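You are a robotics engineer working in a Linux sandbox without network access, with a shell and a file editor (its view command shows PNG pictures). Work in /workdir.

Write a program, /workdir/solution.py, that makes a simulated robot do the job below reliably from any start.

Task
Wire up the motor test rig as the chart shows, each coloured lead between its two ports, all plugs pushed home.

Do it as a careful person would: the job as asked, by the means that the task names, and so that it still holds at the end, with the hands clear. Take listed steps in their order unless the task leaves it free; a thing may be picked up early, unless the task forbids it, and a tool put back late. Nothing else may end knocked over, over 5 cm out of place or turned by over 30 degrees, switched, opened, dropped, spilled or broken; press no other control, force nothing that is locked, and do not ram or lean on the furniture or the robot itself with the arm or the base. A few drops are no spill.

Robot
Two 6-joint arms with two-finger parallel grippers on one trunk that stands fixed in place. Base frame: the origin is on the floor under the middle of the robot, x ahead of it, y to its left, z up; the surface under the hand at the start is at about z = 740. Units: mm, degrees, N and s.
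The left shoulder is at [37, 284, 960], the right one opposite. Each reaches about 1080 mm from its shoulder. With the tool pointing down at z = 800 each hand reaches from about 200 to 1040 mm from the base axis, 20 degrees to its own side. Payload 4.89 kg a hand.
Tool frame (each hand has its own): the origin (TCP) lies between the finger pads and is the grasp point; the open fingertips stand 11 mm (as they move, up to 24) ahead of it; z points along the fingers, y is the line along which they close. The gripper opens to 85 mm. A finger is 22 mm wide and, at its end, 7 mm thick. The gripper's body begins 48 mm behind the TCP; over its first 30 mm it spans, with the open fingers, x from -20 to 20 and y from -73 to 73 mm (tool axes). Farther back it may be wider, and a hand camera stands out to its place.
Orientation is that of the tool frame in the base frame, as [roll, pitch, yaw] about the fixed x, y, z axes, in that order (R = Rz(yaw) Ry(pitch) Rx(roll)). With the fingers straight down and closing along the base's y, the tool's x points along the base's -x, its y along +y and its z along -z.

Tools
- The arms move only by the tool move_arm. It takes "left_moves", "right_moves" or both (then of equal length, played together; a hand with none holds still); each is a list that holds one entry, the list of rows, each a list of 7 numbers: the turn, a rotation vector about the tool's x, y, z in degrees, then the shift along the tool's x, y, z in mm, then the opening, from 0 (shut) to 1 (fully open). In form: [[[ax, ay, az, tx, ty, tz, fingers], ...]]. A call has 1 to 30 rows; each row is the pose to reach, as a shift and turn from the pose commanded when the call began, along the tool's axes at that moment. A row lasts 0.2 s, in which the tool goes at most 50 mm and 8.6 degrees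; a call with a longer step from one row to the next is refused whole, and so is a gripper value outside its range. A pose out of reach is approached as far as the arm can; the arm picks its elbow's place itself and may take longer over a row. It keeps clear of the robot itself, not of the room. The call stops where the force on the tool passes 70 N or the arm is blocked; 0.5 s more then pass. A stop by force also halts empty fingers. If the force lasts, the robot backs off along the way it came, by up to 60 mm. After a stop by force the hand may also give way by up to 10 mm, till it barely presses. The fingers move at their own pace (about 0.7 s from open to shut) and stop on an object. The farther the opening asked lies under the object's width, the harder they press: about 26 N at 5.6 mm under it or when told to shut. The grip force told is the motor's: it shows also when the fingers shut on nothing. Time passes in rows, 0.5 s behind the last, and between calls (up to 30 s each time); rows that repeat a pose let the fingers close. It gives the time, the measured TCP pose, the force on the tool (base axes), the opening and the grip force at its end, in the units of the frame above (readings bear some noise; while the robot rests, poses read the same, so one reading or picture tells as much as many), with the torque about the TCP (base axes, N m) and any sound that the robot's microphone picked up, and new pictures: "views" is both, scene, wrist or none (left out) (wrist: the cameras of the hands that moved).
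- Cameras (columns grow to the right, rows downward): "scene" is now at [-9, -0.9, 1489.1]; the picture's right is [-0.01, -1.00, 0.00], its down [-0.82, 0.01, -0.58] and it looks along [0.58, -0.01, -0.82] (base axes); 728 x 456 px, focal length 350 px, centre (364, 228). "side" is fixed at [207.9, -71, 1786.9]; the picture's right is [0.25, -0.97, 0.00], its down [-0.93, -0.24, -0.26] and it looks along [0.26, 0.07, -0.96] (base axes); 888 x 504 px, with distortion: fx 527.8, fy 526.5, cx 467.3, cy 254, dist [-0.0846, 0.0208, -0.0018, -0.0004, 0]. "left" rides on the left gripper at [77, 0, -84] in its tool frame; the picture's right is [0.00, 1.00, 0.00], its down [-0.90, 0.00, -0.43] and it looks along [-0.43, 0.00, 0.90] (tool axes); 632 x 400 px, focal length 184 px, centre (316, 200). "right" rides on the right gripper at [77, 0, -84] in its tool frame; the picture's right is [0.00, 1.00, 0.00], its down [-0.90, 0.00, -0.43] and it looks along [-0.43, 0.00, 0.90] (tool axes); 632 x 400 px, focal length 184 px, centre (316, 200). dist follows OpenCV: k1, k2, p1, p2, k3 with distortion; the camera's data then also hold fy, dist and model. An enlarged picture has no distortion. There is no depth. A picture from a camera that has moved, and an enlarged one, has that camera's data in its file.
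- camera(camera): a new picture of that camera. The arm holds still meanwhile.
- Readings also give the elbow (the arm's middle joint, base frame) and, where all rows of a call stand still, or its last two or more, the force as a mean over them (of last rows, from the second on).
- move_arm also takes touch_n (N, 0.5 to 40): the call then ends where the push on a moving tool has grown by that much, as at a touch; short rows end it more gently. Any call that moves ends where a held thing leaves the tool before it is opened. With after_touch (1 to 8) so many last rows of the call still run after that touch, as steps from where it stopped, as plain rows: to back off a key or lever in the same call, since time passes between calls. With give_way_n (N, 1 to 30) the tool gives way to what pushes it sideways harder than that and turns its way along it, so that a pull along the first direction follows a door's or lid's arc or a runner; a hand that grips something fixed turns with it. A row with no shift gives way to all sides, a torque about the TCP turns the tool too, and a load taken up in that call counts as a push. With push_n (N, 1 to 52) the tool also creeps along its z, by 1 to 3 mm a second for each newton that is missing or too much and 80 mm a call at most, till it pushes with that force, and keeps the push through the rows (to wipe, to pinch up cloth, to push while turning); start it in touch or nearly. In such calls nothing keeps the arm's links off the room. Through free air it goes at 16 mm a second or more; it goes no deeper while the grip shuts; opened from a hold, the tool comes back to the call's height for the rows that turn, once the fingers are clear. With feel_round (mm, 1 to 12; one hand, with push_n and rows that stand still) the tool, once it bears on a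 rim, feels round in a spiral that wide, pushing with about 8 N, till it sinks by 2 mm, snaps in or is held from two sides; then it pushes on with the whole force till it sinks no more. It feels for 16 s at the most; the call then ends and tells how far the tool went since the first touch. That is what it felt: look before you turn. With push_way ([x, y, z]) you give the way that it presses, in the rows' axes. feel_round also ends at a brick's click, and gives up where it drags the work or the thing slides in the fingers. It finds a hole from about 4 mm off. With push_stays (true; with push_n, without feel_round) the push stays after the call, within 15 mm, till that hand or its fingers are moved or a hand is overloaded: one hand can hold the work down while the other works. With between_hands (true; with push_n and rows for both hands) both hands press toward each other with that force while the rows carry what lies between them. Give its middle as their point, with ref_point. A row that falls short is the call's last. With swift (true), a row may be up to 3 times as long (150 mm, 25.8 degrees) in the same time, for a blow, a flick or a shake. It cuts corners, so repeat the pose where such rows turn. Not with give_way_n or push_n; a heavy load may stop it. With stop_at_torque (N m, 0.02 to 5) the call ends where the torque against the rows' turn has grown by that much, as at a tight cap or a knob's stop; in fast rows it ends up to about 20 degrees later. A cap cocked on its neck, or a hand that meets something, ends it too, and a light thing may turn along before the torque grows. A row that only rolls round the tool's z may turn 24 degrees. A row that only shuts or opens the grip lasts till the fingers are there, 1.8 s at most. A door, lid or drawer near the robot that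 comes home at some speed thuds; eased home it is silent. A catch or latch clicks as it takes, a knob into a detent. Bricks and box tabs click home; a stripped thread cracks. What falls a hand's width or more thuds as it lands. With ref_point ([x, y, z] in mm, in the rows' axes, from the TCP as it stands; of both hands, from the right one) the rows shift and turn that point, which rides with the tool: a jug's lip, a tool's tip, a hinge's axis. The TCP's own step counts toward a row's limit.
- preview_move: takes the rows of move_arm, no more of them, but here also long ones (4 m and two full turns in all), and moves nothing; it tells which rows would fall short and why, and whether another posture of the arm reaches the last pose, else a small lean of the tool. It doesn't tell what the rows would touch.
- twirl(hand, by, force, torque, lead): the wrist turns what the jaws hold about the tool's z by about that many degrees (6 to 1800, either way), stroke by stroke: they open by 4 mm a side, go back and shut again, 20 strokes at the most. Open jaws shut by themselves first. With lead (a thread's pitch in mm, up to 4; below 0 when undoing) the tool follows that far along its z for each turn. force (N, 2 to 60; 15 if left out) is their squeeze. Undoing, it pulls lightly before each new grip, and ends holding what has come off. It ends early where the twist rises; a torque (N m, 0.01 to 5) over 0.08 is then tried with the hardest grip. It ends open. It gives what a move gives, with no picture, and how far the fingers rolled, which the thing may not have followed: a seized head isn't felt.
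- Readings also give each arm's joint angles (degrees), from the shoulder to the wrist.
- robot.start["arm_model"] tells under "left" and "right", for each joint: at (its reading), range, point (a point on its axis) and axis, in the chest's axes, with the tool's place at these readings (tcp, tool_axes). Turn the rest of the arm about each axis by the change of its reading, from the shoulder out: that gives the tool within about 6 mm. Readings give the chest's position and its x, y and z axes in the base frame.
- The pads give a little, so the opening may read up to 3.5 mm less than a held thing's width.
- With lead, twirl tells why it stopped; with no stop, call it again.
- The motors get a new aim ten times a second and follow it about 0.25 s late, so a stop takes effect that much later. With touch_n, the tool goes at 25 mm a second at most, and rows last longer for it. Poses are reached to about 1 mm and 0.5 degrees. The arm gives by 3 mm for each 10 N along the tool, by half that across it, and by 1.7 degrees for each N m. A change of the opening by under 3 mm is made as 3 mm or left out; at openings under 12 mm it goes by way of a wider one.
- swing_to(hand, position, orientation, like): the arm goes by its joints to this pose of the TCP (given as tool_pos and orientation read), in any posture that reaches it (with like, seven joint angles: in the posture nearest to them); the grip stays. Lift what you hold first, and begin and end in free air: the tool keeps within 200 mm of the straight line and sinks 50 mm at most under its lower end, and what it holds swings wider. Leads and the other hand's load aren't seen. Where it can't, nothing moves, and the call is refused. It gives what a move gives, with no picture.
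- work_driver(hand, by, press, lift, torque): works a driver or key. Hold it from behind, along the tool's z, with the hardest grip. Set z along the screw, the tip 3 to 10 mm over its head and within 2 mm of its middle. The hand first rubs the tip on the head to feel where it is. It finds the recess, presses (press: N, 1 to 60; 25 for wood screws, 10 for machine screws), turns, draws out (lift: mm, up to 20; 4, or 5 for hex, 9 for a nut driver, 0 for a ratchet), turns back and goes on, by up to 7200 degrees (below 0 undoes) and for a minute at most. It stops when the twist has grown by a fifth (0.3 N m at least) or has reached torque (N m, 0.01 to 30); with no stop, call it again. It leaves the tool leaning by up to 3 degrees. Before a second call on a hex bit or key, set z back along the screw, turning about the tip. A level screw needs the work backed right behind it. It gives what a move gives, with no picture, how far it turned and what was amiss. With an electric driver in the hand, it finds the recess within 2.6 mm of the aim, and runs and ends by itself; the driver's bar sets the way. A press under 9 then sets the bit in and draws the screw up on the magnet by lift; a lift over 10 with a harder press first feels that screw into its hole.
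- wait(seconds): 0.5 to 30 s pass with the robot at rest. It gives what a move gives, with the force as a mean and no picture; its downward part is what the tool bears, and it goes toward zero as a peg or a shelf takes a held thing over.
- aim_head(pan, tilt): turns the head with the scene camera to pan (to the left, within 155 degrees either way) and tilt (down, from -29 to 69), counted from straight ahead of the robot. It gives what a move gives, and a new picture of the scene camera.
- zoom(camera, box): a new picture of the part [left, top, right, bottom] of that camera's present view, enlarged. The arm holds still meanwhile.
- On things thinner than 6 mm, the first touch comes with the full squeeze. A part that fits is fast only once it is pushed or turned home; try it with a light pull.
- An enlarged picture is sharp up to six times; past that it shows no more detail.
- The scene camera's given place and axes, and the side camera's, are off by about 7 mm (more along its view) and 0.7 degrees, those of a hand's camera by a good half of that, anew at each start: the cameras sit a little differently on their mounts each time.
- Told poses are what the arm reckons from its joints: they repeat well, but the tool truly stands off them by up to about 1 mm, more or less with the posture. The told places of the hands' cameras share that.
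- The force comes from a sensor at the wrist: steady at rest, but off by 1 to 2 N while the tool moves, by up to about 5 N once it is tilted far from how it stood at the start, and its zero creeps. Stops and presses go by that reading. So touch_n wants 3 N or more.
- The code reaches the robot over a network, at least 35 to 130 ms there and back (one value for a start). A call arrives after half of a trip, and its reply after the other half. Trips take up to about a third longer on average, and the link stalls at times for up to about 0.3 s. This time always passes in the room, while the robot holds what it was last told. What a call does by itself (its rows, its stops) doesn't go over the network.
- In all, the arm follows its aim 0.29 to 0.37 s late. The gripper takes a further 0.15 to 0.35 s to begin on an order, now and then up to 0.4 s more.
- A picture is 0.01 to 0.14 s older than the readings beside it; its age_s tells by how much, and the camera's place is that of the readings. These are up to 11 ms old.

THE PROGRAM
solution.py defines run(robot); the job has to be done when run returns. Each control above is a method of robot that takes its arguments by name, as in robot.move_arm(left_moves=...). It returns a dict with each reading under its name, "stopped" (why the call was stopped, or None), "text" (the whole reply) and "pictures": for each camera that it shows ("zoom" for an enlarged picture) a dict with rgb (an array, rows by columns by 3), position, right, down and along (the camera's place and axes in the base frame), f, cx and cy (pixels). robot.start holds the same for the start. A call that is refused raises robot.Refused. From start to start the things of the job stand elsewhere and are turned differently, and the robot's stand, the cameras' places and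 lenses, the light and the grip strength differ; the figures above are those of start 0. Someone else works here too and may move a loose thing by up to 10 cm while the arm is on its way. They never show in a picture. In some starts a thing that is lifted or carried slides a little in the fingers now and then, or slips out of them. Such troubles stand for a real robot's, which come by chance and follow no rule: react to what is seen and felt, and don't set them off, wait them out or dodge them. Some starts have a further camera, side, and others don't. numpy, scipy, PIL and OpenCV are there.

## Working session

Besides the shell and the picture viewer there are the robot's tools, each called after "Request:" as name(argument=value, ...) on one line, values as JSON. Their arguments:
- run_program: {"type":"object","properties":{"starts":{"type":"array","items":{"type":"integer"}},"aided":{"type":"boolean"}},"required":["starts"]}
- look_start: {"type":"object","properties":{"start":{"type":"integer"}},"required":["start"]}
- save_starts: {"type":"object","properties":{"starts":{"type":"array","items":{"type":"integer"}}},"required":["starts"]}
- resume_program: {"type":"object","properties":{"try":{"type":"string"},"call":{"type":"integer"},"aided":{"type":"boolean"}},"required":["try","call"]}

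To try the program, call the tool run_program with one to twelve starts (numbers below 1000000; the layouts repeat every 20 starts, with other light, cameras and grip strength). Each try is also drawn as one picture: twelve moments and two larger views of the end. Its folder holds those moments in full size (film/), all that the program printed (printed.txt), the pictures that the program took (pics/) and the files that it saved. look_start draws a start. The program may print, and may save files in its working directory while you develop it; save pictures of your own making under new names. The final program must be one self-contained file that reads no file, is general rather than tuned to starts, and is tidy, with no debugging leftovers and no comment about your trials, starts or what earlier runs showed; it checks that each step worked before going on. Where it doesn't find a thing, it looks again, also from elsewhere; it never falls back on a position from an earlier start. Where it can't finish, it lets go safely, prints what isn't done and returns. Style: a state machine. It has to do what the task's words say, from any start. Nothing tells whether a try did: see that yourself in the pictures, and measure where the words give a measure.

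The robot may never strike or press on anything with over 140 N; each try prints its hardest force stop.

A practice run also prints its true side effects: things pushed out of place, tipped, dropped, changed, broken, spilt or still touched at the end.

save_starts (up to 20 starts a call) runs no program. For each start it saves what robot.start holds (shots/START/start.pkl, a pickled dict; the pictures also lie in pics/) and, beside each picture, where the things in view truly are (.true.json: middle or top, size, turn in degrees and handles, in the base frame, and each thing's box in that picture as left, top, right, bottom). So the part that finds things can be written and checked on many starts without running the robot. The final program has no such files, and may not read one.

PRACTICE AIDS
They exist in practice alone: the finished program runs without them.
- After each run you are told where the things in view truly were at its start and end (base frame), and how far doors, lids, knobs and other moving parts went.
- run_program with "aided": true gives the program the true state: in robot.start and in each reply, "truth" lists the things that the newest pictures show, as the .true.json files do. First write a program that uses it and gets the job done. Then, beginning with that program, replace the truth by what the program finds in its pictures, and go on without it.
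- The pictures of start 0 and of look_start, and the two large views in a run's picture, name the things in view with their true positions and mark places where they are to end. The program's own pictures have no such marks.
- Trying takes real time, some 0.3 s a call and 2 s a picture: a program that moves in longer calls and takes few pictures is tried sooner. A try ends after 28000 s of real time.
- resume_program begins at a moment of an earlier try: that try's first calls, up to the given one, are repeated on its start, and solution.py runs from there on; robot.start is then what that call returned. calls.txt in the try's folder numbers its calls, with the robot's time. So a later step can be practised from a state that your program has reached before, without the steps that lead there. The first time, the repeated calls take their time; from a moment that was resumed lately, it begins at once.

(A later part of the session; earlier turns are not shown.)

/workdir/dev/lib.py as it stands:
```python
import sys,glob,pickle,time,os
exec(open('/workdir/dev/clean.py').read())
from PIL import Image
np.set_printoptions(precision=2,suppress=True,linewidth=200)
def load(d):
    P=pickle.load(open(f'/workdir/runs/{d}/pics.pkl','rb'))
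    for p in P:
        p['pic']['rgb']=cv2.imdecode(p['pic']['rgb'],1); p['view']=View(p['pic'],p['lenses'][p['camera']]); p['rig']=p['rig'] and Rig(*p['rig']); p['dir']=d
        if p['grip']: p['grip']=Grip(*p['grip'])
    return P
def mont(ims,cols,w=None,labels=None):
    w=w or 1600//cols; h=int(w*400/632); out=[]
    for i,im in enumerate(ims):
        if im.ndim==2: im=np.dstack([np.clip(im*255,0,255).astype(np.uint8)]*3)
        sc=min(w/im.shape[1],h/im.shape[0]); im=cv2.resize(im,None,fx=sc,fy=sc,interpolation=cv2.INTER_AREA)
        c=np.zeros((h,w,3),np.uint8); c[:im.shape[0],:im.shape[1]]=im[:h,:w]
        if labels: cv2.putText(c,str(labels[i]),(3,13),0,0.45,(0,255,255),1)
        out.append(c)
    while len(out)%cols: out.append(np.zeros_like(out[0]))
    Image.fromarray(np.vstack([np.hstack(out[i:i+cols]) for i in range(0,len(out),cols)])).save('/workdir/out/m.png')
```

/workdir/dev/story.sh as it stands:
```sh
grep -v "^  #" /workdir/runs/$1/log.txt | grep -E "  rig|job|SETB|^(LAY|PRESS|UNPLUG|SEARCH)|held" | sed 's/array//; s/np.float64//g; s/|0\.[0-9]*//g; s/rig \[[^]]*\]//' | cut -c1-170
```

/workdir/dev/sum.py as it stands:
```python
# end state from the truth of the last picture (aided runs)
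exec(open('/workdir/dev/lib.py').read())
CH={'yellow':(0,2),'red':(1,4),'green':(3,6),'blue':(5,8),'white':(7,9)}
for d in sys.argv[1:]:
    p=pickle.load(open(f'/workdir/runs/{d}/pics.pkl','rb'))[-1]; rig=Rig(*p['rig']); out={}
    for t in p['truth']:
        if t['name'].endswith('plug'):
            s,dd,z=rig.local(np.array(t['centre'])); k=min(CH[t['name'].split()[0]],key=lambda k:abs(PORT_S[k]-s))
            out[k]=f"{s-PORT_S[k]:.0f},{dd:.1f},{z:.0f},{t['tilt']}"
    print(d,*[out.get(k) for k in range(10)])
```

Request:
run_program(starts=[14,16,17,18,15,19,1,6], aided=true)

```text
start 14: the program ran to its end; ended at 471 s after 276 calls; force stops 0; side effects: none; picture: runs/015_start14/film.png
truly, at the start (base frame, mm): yellow test lead middle [532.0, -67.0, 743.0]; yellow plug middle [632.0, -75.0, 747.0], turned -109.0 degrees; yellow plug middle [625.0, -111.0, 747.0], turned -103.0 degrees; red test lead middle [481.0, 235.0, 743.0]; red plug middle [565.0, 295.0, 747.0], turned -69.0 degrees; red plug middle [583.0, 248.0, 747.0], turned -69.0 degrees; green test lead middle [468.0, -198.0, 743.0]; green plug middle [565.0, -163.0, 747.0], turned -84.0 degrees; green plug middle [569.0, -213.0, 747.0], turned -84.0 degrees; blue test lead middle [525.0, 79.0, 743.0]; blue plug middle [610.0, 137.0, 747.0], turned -70.0 degrees; blue plug middle [627.0, 90.0, 747.0], turned -70.0 degrees; white test lead middle [520.0, 4.0, 743.0]; white plug middle [619.0, 28.0, 747.0], turned -89.0 degrees; white plug middle [619.0, -7.0, 747.0], turned -82.0 degrees
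truly, at the end (base frame, mm): yellow test lead middle [597.0, 172.0, 761.0]; yellow plug middle [694.0, 220.0, 782.0], turned -92.0 degrees; yellow plug middle [691.0, 130.0, 782.0], turned -92.0 degrees; red test lead middle [599.0, 111.0, 762.0]; red plug middle [692.0, 180.0, 782.0], turned -92.0 degrees; red plug middle [688.0, 40.0, 782.0], turned -92.0 degrees; green test lead middle [597.0, 19.0, 761.0]; green plug middle [690.0, 90.0, 782.0], turned -92.0 degrees; green plug middle [685.0, -50.0, 782.0], turned -92.0 degrees; blue test lead middle [594.0, -70.0, 761.0]; blue plug middle [687.0, 0.0, 782.0], turned -92.0 degrees; blue plug middle [682.0, -140.0, 782.0], turned -92.0 degrees; white test lead middle [587.0, -134.0, 762.0]; white plug middle [684.0, -90.0, 782.0], turned -92.0 degrees; white plug middle [681.0, -180.0, 782.0], turned -92.0 degrees
All five leads are wired and pushed home.

start 16: the program ran to its end; ended at 502 s after 301 calls; force stops 0; side effects: none; picture: runs/015_start16/film.png
truly, at the start (base frame, mm): yellow test lead middle [466.0, -81.0, 743.0]; yellow plug middle [564.0, -50.0, 747.0], turned -87.0 degrees; yellow plug middle [567.0, -100.0, 747.0], turned -87.0 degrees; red test lead middle [449.0, 306.0, 743.0]; red plug middle [552.0, 307.0, 747.0], turned -103.0 degrees; red plug middle [540.0, 258.0, 747.0], turned -103.0 degrees; green test lead middle [411.0, -155.0, 743.0]; green plug middle [513.0, -148.0, 747.0], turned -100.0 degrees; green plug middle [504.0, -197.0, 747.0], turned -100.0 degrees; blue test lead middle [430.0, 119.0, 743.0]; blue plug middle [517.0, 173.0, 747.0], turned -72.0 degrees; blue plug middle [532.0, 125.0, 747.0], turned -72.0 degrees; white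 test lead middle [454.0, 16.0, 743.0]; white plug middle [547.0, 60.0, 747.0], turned -79.0 degrees; white plug middle [556.0, 11.0, 747.0], turned -79.0 degrees; motor test rig middle [700.0, 34.0, 830.0], turned -86.0 degrees
truly, at the end (base frame, mm): yellow test lead middle [529.0, 171.0, 761.0]; yellow plug middle [620.0, 229.0, 782.0], turned -86.0 degrees; yellow plug middle [626.0, 139.0, 782.0], turned -86.0 degrees; red test lead middle [536.0, 111.0, 762.0]; red plug middle [623.0, 189.0, 782.0], turned -86.0 degrees; red plug middle [632.0, 50.0, 782.0], turned -86.0 degrees; green test lead middle [544.0, 19.0, 761.0]; green plug middle [629.0, 100.0, 782.0], turned -86.0 degrees; green plug middle [638.0, -40.0, 782.0], turned -86.0 degrees; blue test lead middle [549.0, -70.0, 762.0]; blue plug middle [635.0, 10.0, 782.0], turned -86.0 degrees; blue plug middle [645.0, -130.0, 782.0], turned -86.0 degrees; white test lead middle [549.0, -134.0, 761.0]; white plug middle [641.0, -80.0, 782.0], turned -86.0 degrees; white plug middle [647.0, -170.0, 782.0], turned -86.0 degrees
INSERT: the yellow plug did not snap home
All five leads are wired and pushed home.

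start 17: the program ran to its end; ended at 471 s after 279 calls; force stops 0; side effects: none; picture: runs/015_start17/film.png
truly, at the start (base frame, mm): yellow test lead middle [452.0, -140.0, 743.0]; yellow plug middle [524.0, -67.0, 747.0], turned -58.0 degrees; yellow plug middle [550.0, -109.0, 747.0], turned -58.0 degrees; red test lead middle [426.0, 252.0, 743.0]; red plug middle [516.0, 301.0, 747.0], turned -75.0 degrees; red plug middle [529.0, 253.0, 747.0], turned -75.0 degrees; green test lead middle [505.0, -218.0, 743.0]; green plug middle [607.0, -220.0, 747.0], turned -105.0 degrees; green plug middle [594.0, -268.0, 747.0], turned -105.0 degrees; blue test lead middle [434.0, 125.0, 743.0]; blue plug middle [522.0, 177.0, 747.0], turned -74.0 degrees; blue plug middle [536.0, 128.0, 747.0], turned -74.0 degrees; white test lead middle [420.0, -1.0, 743.0]; white plug middle [510.0, 49.0, 747.0], turned -75.0 degrees; white plug middle [523.0, 0.0, 747.0], turned -75.0 degrees; motor test rig middle [670.0, 67.0, 830.0], turned -85.0 degrees
truly, at the end (base frame, mm): yellow test lead middle [497.0, 200.0, 761.0]; yellow plug middle [586.0, 260.0, 782.0], turned -85.0 degrees; yellow plug middle [594.0, 171.0, 782.0], turned -85.0 degrees; red test lead middle [505.0, 141.0, 762.0]; red plug middle [590.0, 221.0, 782.0], turned -85.0 degrees; red plug middle [602.0, 81.0, 782.0], turned -85.0 degrees; green test lead middle [514.0, 49.0, 761.0]; green plug middle [597.0, 131.0, 782.0], turned -85.0 degrees; green plug middle [610.0, -8.0, 782.0], turned -85.0 degrees; blue test lead middle [521.0, -39.0, 762.0]; blue plug middle [606.0, 41.0, 782.0], turned -85.0 degrees; blue plug middle [618.0, -98.0, 782.0], turned -85.0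 degrees; white test lead middle [523.0, -104.0, 762.0]; white plug middle [613.0, -48.0, 782.0], turned -85.0 degrees; white plug middle [621.0, -138.0, 782.0], turned -85.0 degrees
INSPECT: the green plug sits askew in the fingers
All five leads are wired and pushed home.

start 18: the program ran to its end; ended at 424 s after 259 calls; force stops 0; side effects: none; picture: runs/015_start18/film.png
truly, at the start (base frame, mm): yellow test lead middle [453.0, -132.0, 743.0]; yellow plug middle [546.0, -90.0, 747.0], turned -80.0 degrees; yellow plug middle [555.0, -139.0, 747.0], turned -80.0 degrees; red test lead middle [352.0, 117.0, 743.0]; red plug middle [429.0, 185.0, 747.0], turned -62.0 degrees; red plug middle [452.0, 141.0, 747.0], turned -62.0 degrees; green test lead middle [530.0, -282.0, 743.0]; green plug middle [632.0, -275.0, 747.0], turned -100.0 degrees; green plug middle [623.0, -324.0, 747.0], turned -100.0 degrees; blue test lead middle [444.0, 64.0, 743.0]; blue plug middle [536.0, 107.0, 747.0], turned -78.0 degrees; blue plug middle [548.0, 59.0, 747.0], turned -79.0 degrees; white test lead middle [410.0, -6.0, 743.0]; white plug middle [512.0, 9.0, 747.0], turned -94.0 degrees; white plug middle [505.0, -40.0, 747.0], turned -98.0 degrees; motor test rig middle [681.0, -6.0, 830.0], turned -81.0 degrees
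truly, at the end (base frame, mm): yellow test lead middle [498.0, 116.0, 761.0]; yellow plug middle [584.0, 181.0, 782.0], turned -81.0 degrees; yellow plug middle [598.0, 92.0, 782.0], turned -81.0 degrees; red test lead middle [511.0, 55.0, 762.0]; red plug middle [590.0, 142.0, 782.0], turned -81.0 degrees; red plug middle [612.0, 3.0, 782.0], turned -81.0 degrees; green test lead middle [527.0, -36.0, 761.0]; green plug middle [604.0, 53.0, 782.0], turned -81.0 degrees; green plug middle [626.0, -86.0, 782.0], turned -81.0 degrees; blue test lead middle [540.0, -123.0, 762.0]; blue plug middle [618.0, -36.0, 782.0], turned -81.0 degrees; blue plug middle [640.0, -175.0, 782.0], turned -81.0 degrees; white test lead middle [546.0, -188.0, 762.0]; white plug middle [632.0, -125.0, 782.0], turned -81.0 degrees; white plug middle [646.0, -214.0, 782.0], turned -81.0 degrees
All five leads are wired and pushed home.

start 15: the program ran to its end; ended at 558 s after 319 calls; force stops 0; side effects: none; picture: runs/015_start15/film.png
truly, at the start (base frame, mm): yellow test lead middle [402.0, -84.0, 746.0]; yellow plug middle [490.0, -47.0, 748.0], turned 119.0 degrees; yellow plug middle [500.0, -97.0, 747.0], turned 78.0 degrees; red test lead middle [381.0, 279.0, 743.0]; red plug middle [483.0, 290.0, 747.0], turned -98.0 degrees; red plug middle [476.0, 240.0, 747.0], turned -98.0 degrees; green test lead middle [443.0, -183.0, 743.0]; green plug middle [544.0, -194.0, 747.0], turned -108.0 degrees; green plug middle [527.0, -240.0, 747.0], turned -111.0 degrees; blue test lead middle [412.0, 118.0, 744.0]; blue plug middle [512.0, 169.0, 747.0], turned -72.0 degrees; blue plug middle [504.0, 109.0, 747.0], turned -74.0 degrees; white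 test lead middle [445.0, 55.0, 744.0]; white plug middle [541.0, 39.0, 747.0], turned -116.0 degrees; white plug middle [533.0, 1.0, 747.0], turned -110.0 degrees; motor test rig middle [681.0, 44.0, 830.0], turned -81.0 degrees
truly, at the end (base frame, mm): yellow test lead middle [497.0, 167.0, 762.0]; yellow plug middle [584.0, 231.0, 782.0], turned -81.0 degrees; yellow plug middle [598.0, 142.0, 782.0], turned -81.0 degrees; red test lead middle [511.0, 106.0, 762.0]; red plug middle [590.0, 192.0, 782.0], turned -81.0 degrees; red plug middle [612.0, 54.0, 782.0], turned -81.0 degrees; green test lead middle [527.0, 15.0, 760.0]; green plug middle [604.0, 103.0, 782.0], turned -81.0 degrees; green plug middle [626.0, -35.0, 782.0], turned -81.0 degrees; blue test lead middle [549.0, -67.0, 763.0]; blue plug middle [640.0, -124.0, 782.0], turned -81.0 degrees; blue plug middle [618.0, 14.0, 782.0], turned -81.0 degrees; white test lead middle [547.0, -139.0, 759.0]; white plug middle [632.0, -75.0, 782.0], turned -81.0 degrees; white plug middle [646.0, -164.0, 782.0], turned -81.0 degrees
GRASP: the yellow plug does not lie as it was seen
INSPECT: the yellow plug sits askew in the fingers
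All five leads are wired and pushed home.

start 19: the program ran to its end; ended at 445 s after 273 calls; force stops 0; side effects: none; picture: runs/015_start19/film.png
truly, at the start (base frame, mm): yellow test lead middle [447.0, -76.0, 743.0]; yellow plug middle [547.0, -53.0, 747.0], turned -91.0 degrees; yellow plug middle [546.0, -103.0, 747.0], turned -91.0 degrees; red test lead middle [440.0, 239.0, 744.0]; red plug middle [512.0, 313.0, 747.0], turned -58.0 degrees; red plug middle [539.0, 268.0, 747.0], turned -58.0 degrees; green test lead middle [543.0, -217.0, 743.0]; green plug middle [645.0, -226.0, 747.0], turned -110.0 degrees; green plug middle [628.0, -273.0, 747.0], turned -110.0 degrees; blue test lead middle [446.0, 195.0, 744.0]; blue plug middle [546.0, 177.0, 747.0], turned -111.0 degrees; blue plug middle [534.0, 148.0, 747.0], turned -105.0 degrees; white test lead middle [419.0, 14.0, 743.0]; white plug middle [519.0, 38.0, 747.0], turned -91.0 degrees; white plug middle [518.0, -12.0, 747.0], turned -91.0 degrees; motor test rig middle [685.0, 65.0, 830.0], turned -86.0 degrees
truly, at the end (base frame, mm): yellow test lead middle [511.0, 206.0, 769.0]; yellow plug middle [604.0, 259.0, 782.0], turned -86.0 degrees; yellow plug middle [611.0, 169.0, 782.0], turned -86.0 degrees; red test lead middle [531.0, 143.0, 771.0]; red plug middle [607.0, 219.0, 782.0], turned 95.0 degrees; red plug middle [618.0, 80.0, 782.0], turned 94.0 degrees; green test lead middle [529.0, 49.0, 761.0]; green plug middle [614.0, 129.0, 782.0], turned -86.0 degrees; green plug middle [624.0, -10.0, 782.0], turned -86.0 degrees; blue test lead middle [536.0, -40.0, 761.0]; blue plug middle [621.0, 40.0, 782.0], turned -86.0 degrees; blue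 plug middle [631.0, -100.0, 782.0], turned -86.0 degrees; white test lead middle [536.0, -105.0, 761.0]; white plug middle [627.0, -50.0, 782.0], turned -86.0 degrees; white plug middle [634.0, -140.0, 782.0], turned -86.0 degrees
GRASP: the fingers came down on something
All five leads are wired and pushed home.

start 1: the program ran to its end; ended at 455 s after 277 calls; force stops 0; side effects: none; picture: runs/015_start1/film.png
truly, at the start (base frame, mm): yellow test lead middle [445.0, -106.0, 743.0]; yellow plug middle [540.0, -69.0, 747.0], turned -82.0 degrees; yellow plug middle [547.0, -118.0, 747.0], turned -83.0 degrees; red test lead middle [469.0, 298.0, 743.0]; red plug middle [569.0, 320.0, 747.0], turned -92.0 degrees; red plug middle [567.0, 270.0, 747.0], turned -92.0 degrees; green test lead middle [429.0, -232.0, 743.0]; green plug middle [507.0, -165.0, 747.0], turned -64.0 degrees; green plug middle [529.0, -210.0, 747.0], turned -64.0 degrees; blue test lead middle [470.0, 168.0, 743.0]; blue plug middle [569.0, 190.0, 747.0], turned -92.0 degrees; blue plug middle [568.0, 140.0, 747.0], turned -92.0 degrees; white test lead middle [449.0, 52.0, 743.0]; white plug middle [550.0, 66.0, 747.0], turned -97.0 degrees; white plug middle [544.0, 16.0, 747.0], turned -97.0 degrees; wiring chart middle [877.0, 166.0, 890.0], turned -79.0 degrees
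truly, at the end (base frame, mm): yellow test lead middle [532.0, 152.0, 761.0]; yellow plug middle [627.0, 204.0, 782.0], turned -90.0 degrees; yellow plug middle [627.0, 113.0, 782.0], turned -90.0 degrees; red test lead middle [535.0, 91.0, 762.0]; red plug middle [627.0, 163.0, 782.0], turned -90.0 degrees; red plug middle [627.0, 24.0, 782.0], turned -90.0 degrees; green test lead middle [537.0, -1.0, 761.0]; green plug middle [627.0, 73.0, 782.0], turned -90.0 degrees; green plug middle [627.0, -66.0, 782.0], turned -90.0 degrees; blue test lead middle [537.0, -90.0, 761.0]; blue plug middle [627.0, -17.0, 782.0], turned -90.0 degrees; blue plug middle [627.0, -156.0, 782.0], turned -90.0 degrees; white test lead middle [532.0, -155.0, 762.0]; white plug middle [627.0, -107.0, 782.0], turned -90.0 degrees; white plug middle [628.0, -197.0, 782.0], turned -90.0 degrees
All five leads are wired and pushed home.

start 6: the program ran to its end; ended at 442 s after 261 calls; force stops 0; side effects: none; picture: runs/015_start6/film.png
truly, at the start (base frame, mm): yellow test lead middle [385.0, -170.0, 743.0]; yellow plug middle [483.0, -138.0, 747.0], turned -86.0 degrees; yellow plug middle [486.0, -188.0, 747.0], turned -86.0 degrees; red test lead middle [382.0, 52.0, 745.0]; red plug middle [444.0, 133.0, 747.0], turned -50.0 degrees; red plug middle [472.0, 100.0, 747.0], turned -49.0 degrees; green test lead middle [417.0, -358.0, 743.0]; green plug middle [483.0, -279.0, 747.0], turned -54.0 degrees; green plug middle [512.0, -320.0, 747.0], turned -54.0 degrees; blue test lead middle [344.0, 27.0, 744.0]; blue plug middle [444.0, 52.0, 747.0], turned -88.0 degrees; blue plug middle [441.0, -13.0, 747.0], turned -101.0 degrees; white test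 lead middle [394.0, -61.0, 743.0]; white plug middle [494.0, -39.0, 747.0], turned -92.0 degrees; white plug middle [492.0, -89.0, 747.0], turned -92.0 degrees; motor test rig middle [634.0, -40.0, 830.0], turned -84.0 degrees
truly, at the end (base frame, mm): yellow test lead middle [458.0, 89.0, 761.0]; yellow plug middle [546.0, 151.0, 782.0], turned -84.0 degrees; yellow plug middle [556.0, 62.0, 782.0], turned -84.0 degrees; red test lead middle [467.0, 30.0, 761.0]; red plug middle [550.0, 111.0, 782.0], turned -84.0 degrees; red plug middle [565.0, -28.0, 782.0], turned -84.0 degrees; green test lead middle [478.0, -61.0, 760.0]; green plug middle [560.0, 22.0, 782.0], turned -84.0 degrees; green plug middle [575.0, -117.0, 782.0], turned -84.0 degrees; blue test lead middle [488.0, -151.0, 761.0]; blue plug middle [570.0, -68.0, 782.0], turned -84.0 degrees; blue plug middle [585.0, -207.0, 782.0], turned -84.0 degrees; white test lead middle [490.0, -215.0, 761.0]; white plug middle [580.0, -157.0, 782.0], turned -84.0 degrees; white plug middle [589.0, -246.0, 782.0], turned -84.0 degrees
All five leads are wired and pushed home.
```

```bash
cd /workdir && python dev/sum.py 015_start14 015_start16 015_start17 015_start18 015_start15 015_start19 015_start1 015_start6; for s in 16 17 15 19; do echo == $s; sh dev/story.sh 015_start$s; done
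```

```text
015_start14 1,12.5,782,90 1,13.1,782,90 1,12.4,782,90 1,12.0,782,90 1,12.2,782,90 1,11.8,782,90 1,12.1,782,90 1,11.7,782,90 1,11.9,782,90 1,11.5,782,90
015_start16 1,12.9,782,89 1,12.6,782,90 1,13.0,782,90 2,12.7,782,90 2,13.0,782,90 1,12.7,782,90 1,13.1,782,90 1,12.8,782,90 1,12.2,782,90 1,12.9,782,90
015_start17 1,11.0,782,90 2,10.6,782,91 1,11.3,782,90 1,12.0,782,91 1,11.6,782,90 1,11.3,782,90 2,11.9,782,90 2,12.6,782,90 1,12.3,782,90 1,13.0,782,90
015_start18 -1,11.4,782,89 -0,11.5,782,90 -1,11.4,782,90 -0,11.4,782,90 -1,11.3,782,90 -0,11.4,782,90 -1,11.2,782,90 -0,11.3,782,90 -1,11.1,782,90 -1,11.2,782,90
015_start15 -1,10.2,782,89 -0,10.4,782,90 -1,10.4,782,90 -0,10.7,782,90 -0,10.5,782,90 -0,11.0,782,90 -0,10.8,782,90 -1,11.2,782,90 -0,11.1,782,90 -1,11.5,782,90
015_start19 -0,11.1,782,90 -1,11.2,782,90 -1,11.0,782,90 -1,11.1,782,90 -0,10.8,782,90 -0,10.9,782,90 -0,11.7,782,90 -0,11.8,782,90 -0,11.6,782,90 -1,11.7,782,90
015_start1 0,14.2,782,90 -1,13.9,782,90 -1,13.5,782,90 -1,13.2,782,90 0,12.9,782,90 -1,12.6,782,90 0,12.3,782,90 -1,12.0,782,90 0,11.6,782,90 -1,10.3,782,90
015_start6 -2,10.8,782,90 -2,11.3,782,90 -1,10.8,782,90 -1,11.3,782,90 -2,11.9,782,90 -2,11.3,782,90 -1,11.8,782,90 -1,11.3,782,90 -2,11.9,782,90 -1,12.3,782,90
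== 16
    r(236,92,-17) r(283,77,-17) g(-217,159,-15) g(-168,146,-15) b(151,121,13) b(102,109,13) y(-75,90,-1) y(-125,90,-1) w(36,97,6) w(-14,92,5)
   job yellow None ((380.0), (100.0)) fly [-125.1   90.2  746.5]
LAY
    r(236,92,-17) r(283,77,-17) g(-168,146,-15) g(-217,159,-15) b(102,109,13) b(151,121,13) y(505,171,55) y(378,98,5) w(36,97,6) w(-14,91,5)
   job green None ((-360.0), (100.0)) fly [-216.9  159.   746.5]
LAY
    r(236,92,-17) r(283,77,-17) g(-361,94,-2) g(-273,100,17) b(102,109,13) b(151,120,13) y(505,171,55) y(378,97,5) w(36,97,6) w(-14,91,5)
   job white 9 None  [-14.   91.4 746.5]
   held [-3.  -1.  22.1] 14.5 score 0.88
    r(236,92,-17) r(284,77,-17) g(-361,94,-2) g(-273,100,17) b(102,109,13) b(151,120,13) y(506,171,55) y(378,98,5) w(-22,115,69)
   job white 7 None  [-22.3 114.9 746.5]
   held [-3.2 -1.5 22.4] 14.5 score 0.80
    r(236,92,-17) r(283,77,-17) g(-361,94,-2) g(-273,100,17) b(102,109,13) b(150,121,13) y(506,171,55) y(378,98,5)
   job blue 8 None  [101.6 108.9 746.5]
   held [-3.1 -1.2 22.1] 14.5 score 0.92
    r(236,92,-17) r(283,77,-17) g(-361,94,-2) g(-273,100,17) b(30,141,81) y(506,171,55) y(378,98,5)
   job blue 5 None  [ 29.7 141.2 746.5]
   held [-4.1 -1.7 22.2] 15.5 score 0.87
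    r(236,92,-17) r(283,77,-17) g(-361,94,-2) g(-273,100,17) y(505,172,55) y(378,98,5)
   job green 6 None fly [-361.1   93.7  746.5]
   held [-1.2 -1.2 20.2] 9.5 score 0.88
    r(236,92,-17) r(283,77,-17) g(102,149,77) y(505,171,55) y(378,98,5)
   job green 3 None  [102.3 149.1 746.5]
   held [-4.6 -1.3 22.7] 15.0 score 0.92
    r(236,92,-17) r(283,77,-17) y(505,171,55) y(378,98,5)
   job red 4 None  [235.8  91.9 746.5]
   held [-1.7 -1.5 21.2] 15.5 score 0.90
    r(198,120,68) y(505,172,55) y(378,98,5)
   job red 1 None  [198.  120.4 746.5]
   held [-3.5 -1.5 22.4] 15.0 score 0.93
    y(505,172,55) y(378,98,5)
   job yellow 2 None  [377.9  97.9 746.5]
   held [-3.6 -1.8 20.6] 21.5 score 0.95
    y(311,165,88)
   job yellow 0 None  [311.2 165.3 746.5]
   held [-4.2 -1.5 22.5] 13.5 score 0.96
SETBACK the yellow plug did not snap home
LAY
    y(232,124,25)
   job yellow 0 None  [232.1 124.  746.5]
   held [-3.  -1.3 22.4] 14.5 score 0.94
   
   job yellow 0 None  [232.1 124.  746.5]
== 17
    r(246,81,10) r(197,73,10) g(-326,54,-20) g(-280,36,-20) b(72,77,11) b(122,86,11) y(-122,105,26) y(-167,83,26) w(-54,99,9) w(-4,108,11)
   job yellow None ((300.0), (120.0)) fly [-167.1   83.3  746.5]
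LAY
    r(246,81,10) r(197,73,10) g(-280,36,-20) g(-326,54,-20) b(72,77,11) b(122,86,11) y(431,188,53) y(298,122,3) w(-54,99,9) w(-4,108,11)
   job white 9 None  [-54.1  99.4 746.5]
   held [-3.3 -1.7 22.8] 14.0 score 0.80
    r(246,81,10) r(197,73,10) g(-326,54,-20) g(-279,36,-20) b(72,77,12) b(122,86,11) y(431,188,53) y(298,122,3) w(-30,108,65)
   job white 7 None  [-29.9 108.5 746.5]
   held [-2.1 -1.3 21.8] 15.0 score 0.74
    r(246,81,10) r(197,73,10) g(-326,54,-20) g(-280,36,-20) b(72,77,11) b(122,86,11) y(431,188,53) y(298,122,3)
   job blue 8 None  [ 72.2  76.9 746.5]
   held [-3.3 -1.8 21.6] 12.5 score 0.89
    r(246,81,10) r(197,73,10) g(-280,36,-20) g(-327,54,-21) b(23,123,72) y(431,188,53) y(298,122,3)
   job blue 5 None  [ 22.7 123.2 746.5]
   held [-4.5 -1.7 22.5] 15.0 score 0.89
    r(246,81,10) r(197,73,10) g(-326,53,-20) g(-280,36,-20) y(432,188,53) y(298,122,3)
   job green 6 None fly [-326.5   53.4  746.5]
   held [ 1.8 -1.7 18.7] 8.5 score 0.74
SETBACK the green plug sits askew in the fingers
LAY
    r(246,81,10) r(197,73,10) g(107,173,41) g(7,124,10) y(431,188,53) y(298,122,3)
   job green 6 None fly [  6.6 124.2 746.5]
   held [-1.5 -2.  23.2] 21.0 score 0.89
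    r(246,81,10) r(197,73,10) g(100,169,84) y(431,188,53) y(298,122,3)
   job green 3 None  [100.  168.8 746.5]
   held [-3.4 -1.8 21.9] 12.0 score 0.88
    r(246,81,10) r(197,73,10) y(431,188,53) y(298,122,3)
   job red 4 None  [196.7  73.  746.5]
   held [-3.3 -1.7 21.8] 15.5 score 0.90
    r(188,111,63) y(432,188,53) y(298,122,3)
   job red 1 None  [188.  110.9 746.5]
   held [-5.8 -1.8 22.1] 15.0 score 0.86
    y(432,188,53) y(298,122,4)
   job yellow 2 None  [297.8 122.1 746.5]
   held [-2.9 -1.7 21.1] 19.5 score 0.93
    y(310,173,91)
   job yellow 0 None  [309.7 172.9 746.5]
   held [-4.7 -2.2 22.4] 15.5 score 0.94
   
   job yellow 0 None  [309.7 172.9 746.5]
== 15
    r(226,120,-17) r(274,105,-17) g(-255,144,-30) g(-212,120,-27) b(91,113,7) b(149,96,9) y(-110,150,-22) y(-62,152,21) w(19,85,-34) w(-18,99,-29)
   job yellow None ((360.0), (100.0)) fly [-110.   149.8  746.5]
LAY
    r(226,120,-17) r(274,105,-17) g(-255,144,-30) g(-212,120,-27) b(91,113,7) b(149,96,9) w(19,85,-34) w(-18,99,-29)
   job white 9 None fly [-17.6  99.3 746.5]
   held [-2.4  0.2 21.3] 14.5 score 0.88
    r(226,120,-17) r(274,105,-17) g(-212,120,-27) g(-254,144,-29) b(-20,170,88) b(-38,193,124) w(-98,153,70)
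   job blue None ((40.0), (100.0)) fly [-20.2 170.2 746.5]
LAY
    r(226,120,-17) r(274,105,-17) g(-212,120,-27) g(-254,144,-29) b(91,131,58) b(41,104,-3) w(-92,183,90)
   job white 7 None  [-91.7 182.5 746.5]
   held [-2.7  0.3 22. ] 14.0 score 0.88
    r(226,120,-17) r(274,105,-17) g(-255,144,-30) g(-212,120,-26) b(91,131,58) b(41,103,-3)
   job blue 8 None fly [ 40.6 103.4 746.5]
   held [-3.   0.5 20.5] 20.0 score 0.94
    r(226,120,-17) r(274,105,-17) g(-255,144,-30) g(-213,120,-25) b(-52,145,103)
   job blue 5 None  [-51.8 145.1 746.5]
   held [-1.6 -0.2 21. ] 16.5 score 0.81
    r(226,120,-17) r(274,105,-17) g(-255,144,-29) g(-212,120,-27)
   job green 6 None fly [-254.5  143.6  746.5]
   held [-2.3  0.3 21.6] 12.5 score 0.88
    r(226,120,-17) r(274,105,-17) g(102,166,83)
   job green 3 None  [101.7 166.3 746.5]
   held [-2.4  0.2 21.7] 15.0 score 0.90
    r(226,120,-17) r(274,105,-17)
   job red 4 None  [226.1 119.7 746.5]
   held [-2.5 -0.2 22.1] 14.5 score 0.90
    r(205,126,72)
   job red 1 None  [204.8 126.4 746.5]
   held [-2.1  0.  21.2] 15.0 score 0.84
   
   job yellow None None  None
SEARCH
SETBACK the yellow plug does not lie as it was seen
   
   job yellow None None  None
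SEARCH
   held [ 5.8 -0.7 13.4] -9.0 score 0.75
SETBACK the yellow plug sits askew in the fingers
LAY
    y(306,70,6) y(181,129,-26)
   job yellow 2 None fly [180.7 129.3 746.5]
   held [ 0.9  0.2 22.7] 29.0 score 0.85
    y(300,168,84)
   job yellow 0 None  [300.4 167.9 746.5]
   held [-2.1  0.2 21.4] 15.0 score 0.89
    r(160,28,12)
   job yellow 0 None  [300.4 167.9 746.5]
== 19
    r(212,79,28) r(259,102,28) g(-332,30,-24) g(-286,9,-23) b(124,78,-24) b(96,92,-18) y(-107,95,-5) y(-157,100,-5) w(-64,120,-5) w(-14,115,-5)
   job yellow None ((320.0), (100.0)) fly [-156.6   99.9  746.5]
LAY
    r(212,79,28) r(259,102,28) g(-332,30,-24) g(-286,9,-24) b(124,78,-24) b(96,92,-18) y(439,58,8) y(321,92,-22) w(-64,120,-5) w(-14,115,-5)
   job white 9 None  [-63.6 120.1 746.5]
   held [-3.7 -0.  21.9] 14.5 score 0.81
    r(259,102,28) r(212,79,28) g(-332,30,-24) g(-286,9,-24) b(124,78,-24) b(96,93,-18) y(439,58,8) y(321,92,-23) w(-34,110,64)
   job white 7 None  [-33.7 109.9 746.5]
   held [-2.8  0.2 21.8] 14.5 score 0.76
    r(212,79,28) r(259,102,28) g(-332,30,-24) g(-286,10,-24) b(124,78,-24) b(96,92,-18) y(439,58,8) y(321,92,-23)
   job blue 8 None fly [ 96.   92.5 746.5]
   held [-3.   0.2 21.3] 12.5 score 0.90
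    r(202,102,72) r(185,83,40) g(-332,30,-24) g(-286,9,-23) b(2,138,69) y(439,58,8) y(321,92,-23)
   job blue 5 None  [  2.1 138.1 746.5]
   held [-2.3 -0.2 22.3] 16.0 score 0.88
    r(202,103,72) r(185,83,40) g(-332,30,-24) g(-286,9,-24) y(439,58,8) y(321,92,-22)
   job green 6 None fly [-331.7   30.1  746.5]
   held [-2.3  0.3 21.7] 14.5 score 0.91
    r(202,102,72) r(185,83,40) g(67,56,37) y(439,58,8) y(321,92,-23)
   job green 3 None  [ 67.3  55.8 746.5]
   held [-3.5  0.2 21.8] 15.0 score 0.91
    r(202,102,72) r(185,83,40) y(439,58,8) y(321,92,-23)
   job red 4 None  [202.2 102.5 746.5]
SETBACK the fingers came down on something
    r(175,76,26) r(201,103,75) y(439,58,8) y(321,92,-23)
   job red 4 None  [175.1  76.1 746.5]
   held [-0.2  0.  20.3] 9.5 score 0.83
    r(129,134,103) y(439,58,8) y(321,92,-23)
   job red 1 None  [129.5 134.1 746.5]
   held [-2.  -0.  21.8] 17.0 score 0.90
    y(439,58,7) y(321,92,-23)
   job yellow 2 None  [320.8  92.2 746.5]
   held [-2.5  0.  20.2] 21.0 score 0.90
    r(84,123,166) y(312,122,73)
   job yellow 0 None  [312.2 121.7 746.5]
   held [-2.4  0.2 21.8] 15.0 score 0.93
   
   job yellow 0 None  [312.2 121.7 746.5]
```

View /workdir/runs/015_start19/film.png

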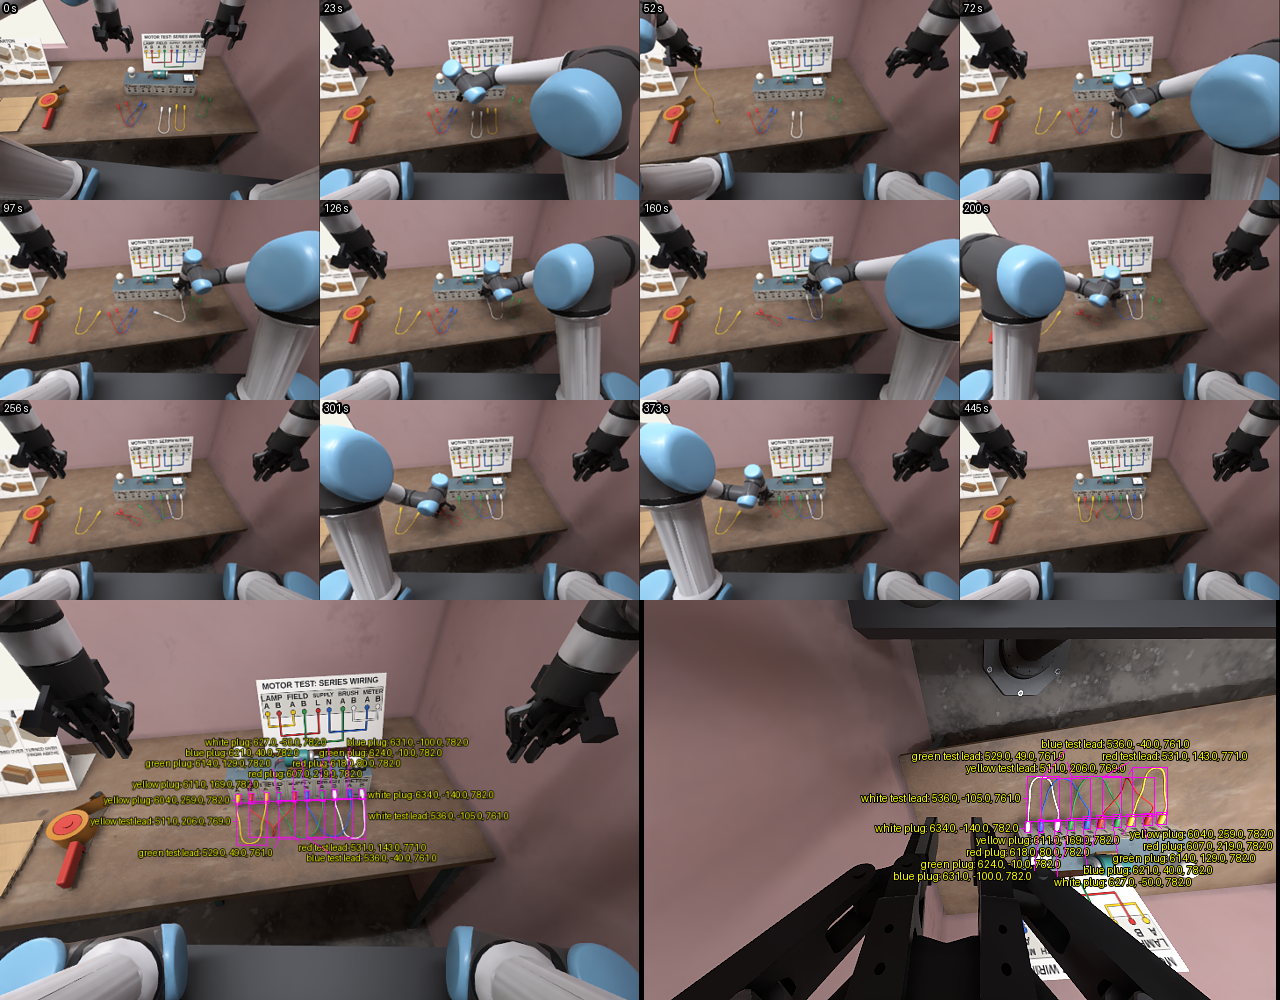

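```bash
cd /workdir && sed -n 1,75p runs/015_start15/log.txt | cut -c1-170; cat dev/looks.py dev/show.py
```

```text
SURVEY
  #1 t=2.4 l n=8  [ 380.4  350.  1179.5] F [0.0, -0.2, -0.3] w 85.2 0.1  
  #2 t=4.8 r n=8  [ 379.5 -349.7 1180.3] F [0.0, -0.7, -0.3] w 85.2 0.1  
  #4 zoom scene
  #5 zoom scene
CALIBRATE
  #6 t=10.3 l n=13  [ 19.1  60.  898.1] F [-0.5, -1.1, 0.4] w 85.2 0.1  
  #7 zoom left
  #8 t=13.1 l n=9  [100.6  59.  898.1] F [0.2, -1.7, -0.1] w 85.2 0.0  
  #9 zoom left
  #10 t=15.5 l n=7  [ 60.4  57.2 919.8] F [-0.2, -0.7, -0.2] w 85.2 0.1  
  #11 zoom left
  #12 t=18.9 l n=12  [ 347.9  192.6 1180.4] F [0.1, -0.8, -0.2] w 85.2 0.1  
  #13 t=22.3 r n=13  [-101.5   58.8  896.7] F [0.9, -1.8, -0.1] w 85.2 0.0  
  #14 zoom right
  #15 t=25.1 r n=9  [-19.6  59.  897.9] F [-0.8, 0.0, -2.4] w 85.2 0.1  
  #16 zoom right
  #17 t=27.5 r n=7  [-59.9  56.9 920.9] F [-0.2, 0.0, -1.0] w 85.2 0.0  
  #18 zoom right
  #19 t=31.1 r n=13  [-341.4  302.3 1182.1] F [0.0, -0.2, -0.6] w 85.2 0.0  
  #20 zoom scene
LOOK
  #21 zoom scene
   rig [625.6  35.9   9.1] r(226,120,-17|0.95) r(274,105,-17|0.94) g(-255,144,-30|0.97) g(-212,120,-27|0.95) b(91,113,7|0.94) b(149,96,9|0.90) y(-110,150,-22|0.78) y(-62,
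CHECK
  #22 zoom scene
   seats -3.0|0.00 -3.0|0.00 -3.0|0.00 -3.0|0.00 -3.0|0.00 -3.0|0.00 -3.0|0.00 11.8|0.01 -3.0|0.00 11.0|0.02
PLAN
   grasp? (26, array([ 0., 15.]), '', 0.0, 0.95)
   grasp? (26, array([ 0., 15.]), '', 0.0, 0.95)
   grasp? (26, array([ 0., 15.]), '', 0.05, 0.78)
   grasp? (26, array([ 0., 15.]), '', 0.0, 0.78)
   job yellow None (np.float64(360.0), np.float64(100.0)) fly [-110.   149.8  746.5]
GRASP
   grasp? (26, array([ 0., 15.]), '', 0.05, 0.78)
  #23 t=37.8 l n=17  [-108.   159.2  828.1] F [-0.4, -1.1, 0.0] w 26.0 0.0  
  #24 zoom left
   grasp? (26, array([ 0., 15.]), '', 0.0, 0.95)
  #25 t=39.1 l n=1  [-106.1  156.4  826.9] F [-0.6, -0.8, 0.1] w 26.0 0.0  
  #26 t=40.5 l n=3  [-106.9  156.6  789.1] F [-0.7, -1.1, 0.4] w 26.0 0.1  
  #27 t=42.5 l n=6 {'touch_n': 6} [-107.1  156.2  767.1] F [-0.2, -0.6, 0.6] w 26.0 0.1  
  #28 t=44.5 l n=4  [-107.   156.3  767.1] F [0.0, -1.1, 0.6] w 13.6 31.9  
   grip [-2.   0.  21.9] 15.0
CARRY
  #29 t=48.5 l n=16  [-109.8  112.8 1136.6] F [-0.3, -0.9, -0.9] w 13.6 31.4  
  #30 t=55.3 l n=30  [ 420.2  108.8 1138. ] F [-0.3, -1.5, -0.4] w 13.6 32.0  
  #31 t=56.3 l n=1  [ 419.8  107.7 1138. ] F [-0.8, -1.2, -0.1] w 13.6 31.8  
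  #32 t=60.1 l n=15  [359.7 106.7 856. ] F [-0.1, -0.7, -0.1] w 13.6 31.8  
LAY
  #33 t=61.9 l n=5  [360.1 106.6 785.7] F [-0.2, -1.0, 0.3] w 13.6 31.3  
  #34 t=63.3 l n=5 {'touch_n': 5} [360.4 106.9 780.5] F [-0.3, -1.0, 1.7] w 13.6 31.6 stopped in row 4 (left hand): the force on the tool changed by as much as was asked;
  #35 t=65.3 l n=4  [360.3 106.9 780.5] F [-0.4, -1.1, 0.5] w 22.4 0.1  
  #36 t=67.1 l n=5  [360.3 106.8 840.1] F [-0.8, -0.8, -1.3] w 22.4 0.0  
LOOK
  #37 t=69.9 l n=10  [ 348.5  193.  1179.5] F [-0.2, -0.4, -0.7] w 22.4 0.1  
  #38 zoom scene
   rig [625.6  35.9   9.1] r(226,120,-17|0.96) r(274,105,-17|0.94) g(-255,144,-30|0.98) g(-212,120,-27|0.95) b(91,113,7|0.93) b(149,96,9|0.91) w(19,85,-34|0.96) w(-18,99,
CHECK
  #39 zoom scene
   seats -3.0|0.00 -3.0|0.00 -3.0|0.00 -3.0|0.00 -3.0|0.00 -3.0|0.00 -3.0|0.00 10.0|0.02 -3.0|0.00 11.0|0.03
PLAN
   grasp? (26, array([ 0., 15.]), '', 0.0, 0.96)
   grasp? (26, array([ 0., 15.]), '', 0.0, 0.95)
   job white 9 None fly [-17.6  99.3 746.5]
GRASP
   grasp? (26, array([ 0., 15.]), '', 0.0, 0.95)
  #40 t=75.8 r n=15  [-14.  106.3 826.7] F [-0.6, 0.1, -0.9] w 26.0 0.0  
  #41 zoom right
   grasp? (26, array([ 0., 15.]), '', 0.0, 0.98)
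  #42 t=77.1 r n=1  [-14.  106.5 826.6] F [-1.4, -0.4, -1.0] w 26.0 0.1  
  #43 t=78.5 r n=3  [-14.  106.3 789.4] F [-0.6, -0.6, -1.0] w 26.0 0.1  
  #44 t=80.5 r n=6 {'touch_n': 6} [-13.4 105.9 766.7] F [-1.1, -0.1, -0.8] w 26.0 0.0  
  #45 t=82.8 r n=4  [-13.4 105.9 766.6] F [-0.9, 0.0, -1.0] w 13.6 31.8  
   grip [-2.5 -0.  21.5] 15.0
CARRY
# looks.py COLS dir...: table pictures, plus the hover picture before each failed grasp
exec(open('/workdir/dev/lib.py').read())
ims=[];lab=[]
for d in sys.argv[2:]:
    d,_,r=d.partition(':'); lo,hi=map(int,r.split('-')) if r else (0,9999)
    P=load(d); last=None
    for i,p in enumerate(P):
        if not lo<=p['n']<=hi: continue
        if p['state']=='look': ims.append(p['pic']['rgb'][30:330,60:]); lab.append(f"{d[4:]} {p['n']}")
        elif p['state']=='grasp' and i+1<len(P) and P[i+1]['state']=='look' and P[i+1]['n']-p['n']<10: ims.append(p['pic']['rgb']); lab.append(f"hover {p['n']}")
mont(ims,int(sys.argv[1]),labels=lab)
# show.py COLS dir:n,n,n dir:state ...
exec(open('/workdir/dev/lib.py').read())
ims=[];lab=[]
for a in sys.argv[2:]:
    d,sel=a.split(':'); sel=sel.split(',')
    for p in load(d):
        if str(p['n']) in sel or p['state'] in sel: ims.append(p['pic']['rgb']); lab.append(f"{d} #{p['n']} {p['state']}")
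mont(ims,int(sys.argv[1]),labels=lab)
```

View /workdir/runs/015_start15/film.png

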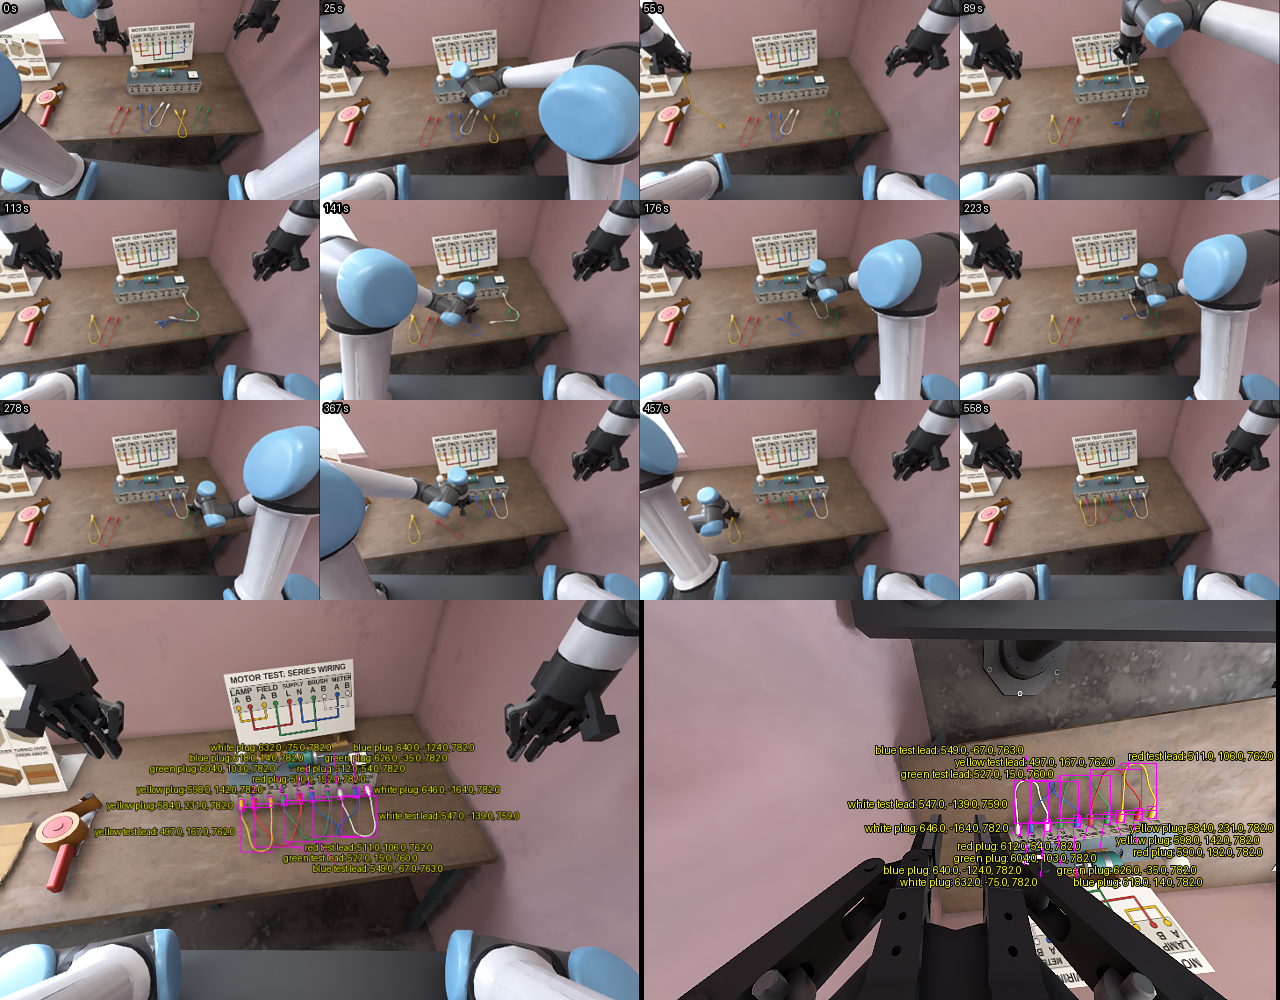

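```bash
cd /workdir && grep -n -A22 "^SEARCH" runs/015_start15/log.txt | cut -c1-150 | head -90; python dev/show.py 3 015_start15:38,search && python - <<'E'
from PIL import Image
print(Image.open('/workdir/out/m.png').size)
E
```

```text
437:SEARCH
438-  #235 zoom scene
439-  #236 zoom scene
440-  #237 zoom scene
441-  #238 t=429.0 r n=12  [  0.1 223.2 986.3] F [-0.1, 0.0, 0.3] w 22.4 0.0  
442-  #239 zoom right
443-   grasp? (26, array([ 0., 15.]), '', 0.0, 0.7)
444-GRASP
445-  #240 t=432.4 r n=12  [-342.3  302.9 1179.5] F [0.0, 0.2, 0.4] w 22.4 0.1  
446-   grasp? (26, array([ 0., 15.]), '', 0.0, 0.7)
447-  #241 t=435.5 l n=11  [366.4  89.2 827.4] F [1.1, -0.3, 0.4] w 26.4 0.0  
448-  #242 zoom left
449-   grasp? (26, array([ 0., 15.]), '', 0.19, 0.72)
450-  #243 t=437.6 l n=5  [366.5  96.4 827.1] F [0.9, -0.8, 0.0] w 26.4 0.0  
451-  #244 zoom left
452-SETBACK the yellow plug does not lie as it was seen
453-RECOVER
454-  #245 t=439.4 l n=4  [366.3  96.3 827.1] F [1.2, -0.8, 0.1] w 26.4 0.0  
455-  #246 t=441.2 l n=5  [366.4  96.7 886.9] F [0.0, -0.9, -0.8] w 26.4 0.2  
456-LOOK
457-  #247 t=443.8 l n=9  [ 349.   193.6 1179.9] F [0.5, -0.1, -1.0] w 26.4 0.0  
458-  #248 zoom scene
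459-   rig [625.6  35.9   9.1]
--
465:SEARCH
466-  #250 zoom scene
467-  #251 zoom scene
468-   grasp? (26, array([ 0., 15.]), '', 0.96, 0.62)
469-GRASP
470-   grasp? (26, array([ 0., 15.]), '', 0.96, 0.62)
471-  #252 t=448.3 l n=11  [362.6  89.9 827. ] F [0.7, -0.5, 0.4] w 26.4 0.1  
472-  #253 zoom left
473-   grasp? (28, array([-12.,  15.]), '', 1.23, 0.65)
474-  #254 t=449.8 l n=2  [366.2  89.2 826.4] F [0.1, -0.9, -0.2] w 26.4 0.1  
475-  #255 zoom left
476-   grasp? (28, array([12., 15.]), '', 1.02, 0.68)
477-  #256 t=451.2 l n=2  [363.8  95.8 827.7] F [0.3, -0.1, -0.3] w 26.4 0.1  
478-  #257 zoom left
479-   grasp? (32, array([-24.,  15.]), '', 1.3, 0.68)
480-  #258 t=453.2 l n=1  [366.2  90.2 826.3] F [-0.4, -0.7, -1.1] w 32.5 0.1  
481-  #259 t=454.6 l n=3  [365.8  89.4 789.3] F [0.6, -0.2, 0.3] w 32.5 0.1  
482-  #260 t=456.6 l n=6 {'touch_n': 6} [365.8  89.  766.9] F [0.5, -0.1, -0.3] w 32.5 0.1  
483-  #261 t=458.8 l n=4  [365.8  89.1 767. ] F [0.4, 0.1, -0.2] w 13.6 31.7  
484-   grip [-1.7  0.  21.7] 15.0
485-CARRY
486-  #262 t=460.6 l n=5  [366.2  89.4 857.1] F [0.5, -0.3, -0.4] w 13.9 31.3  ['heard: thud']
487-  #263 t=463.6 l n=11  [160.4 117.2 856.3] F [0.4, -0.6, -0.4] w 13.9 32.2  
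(1599, 1011)
```

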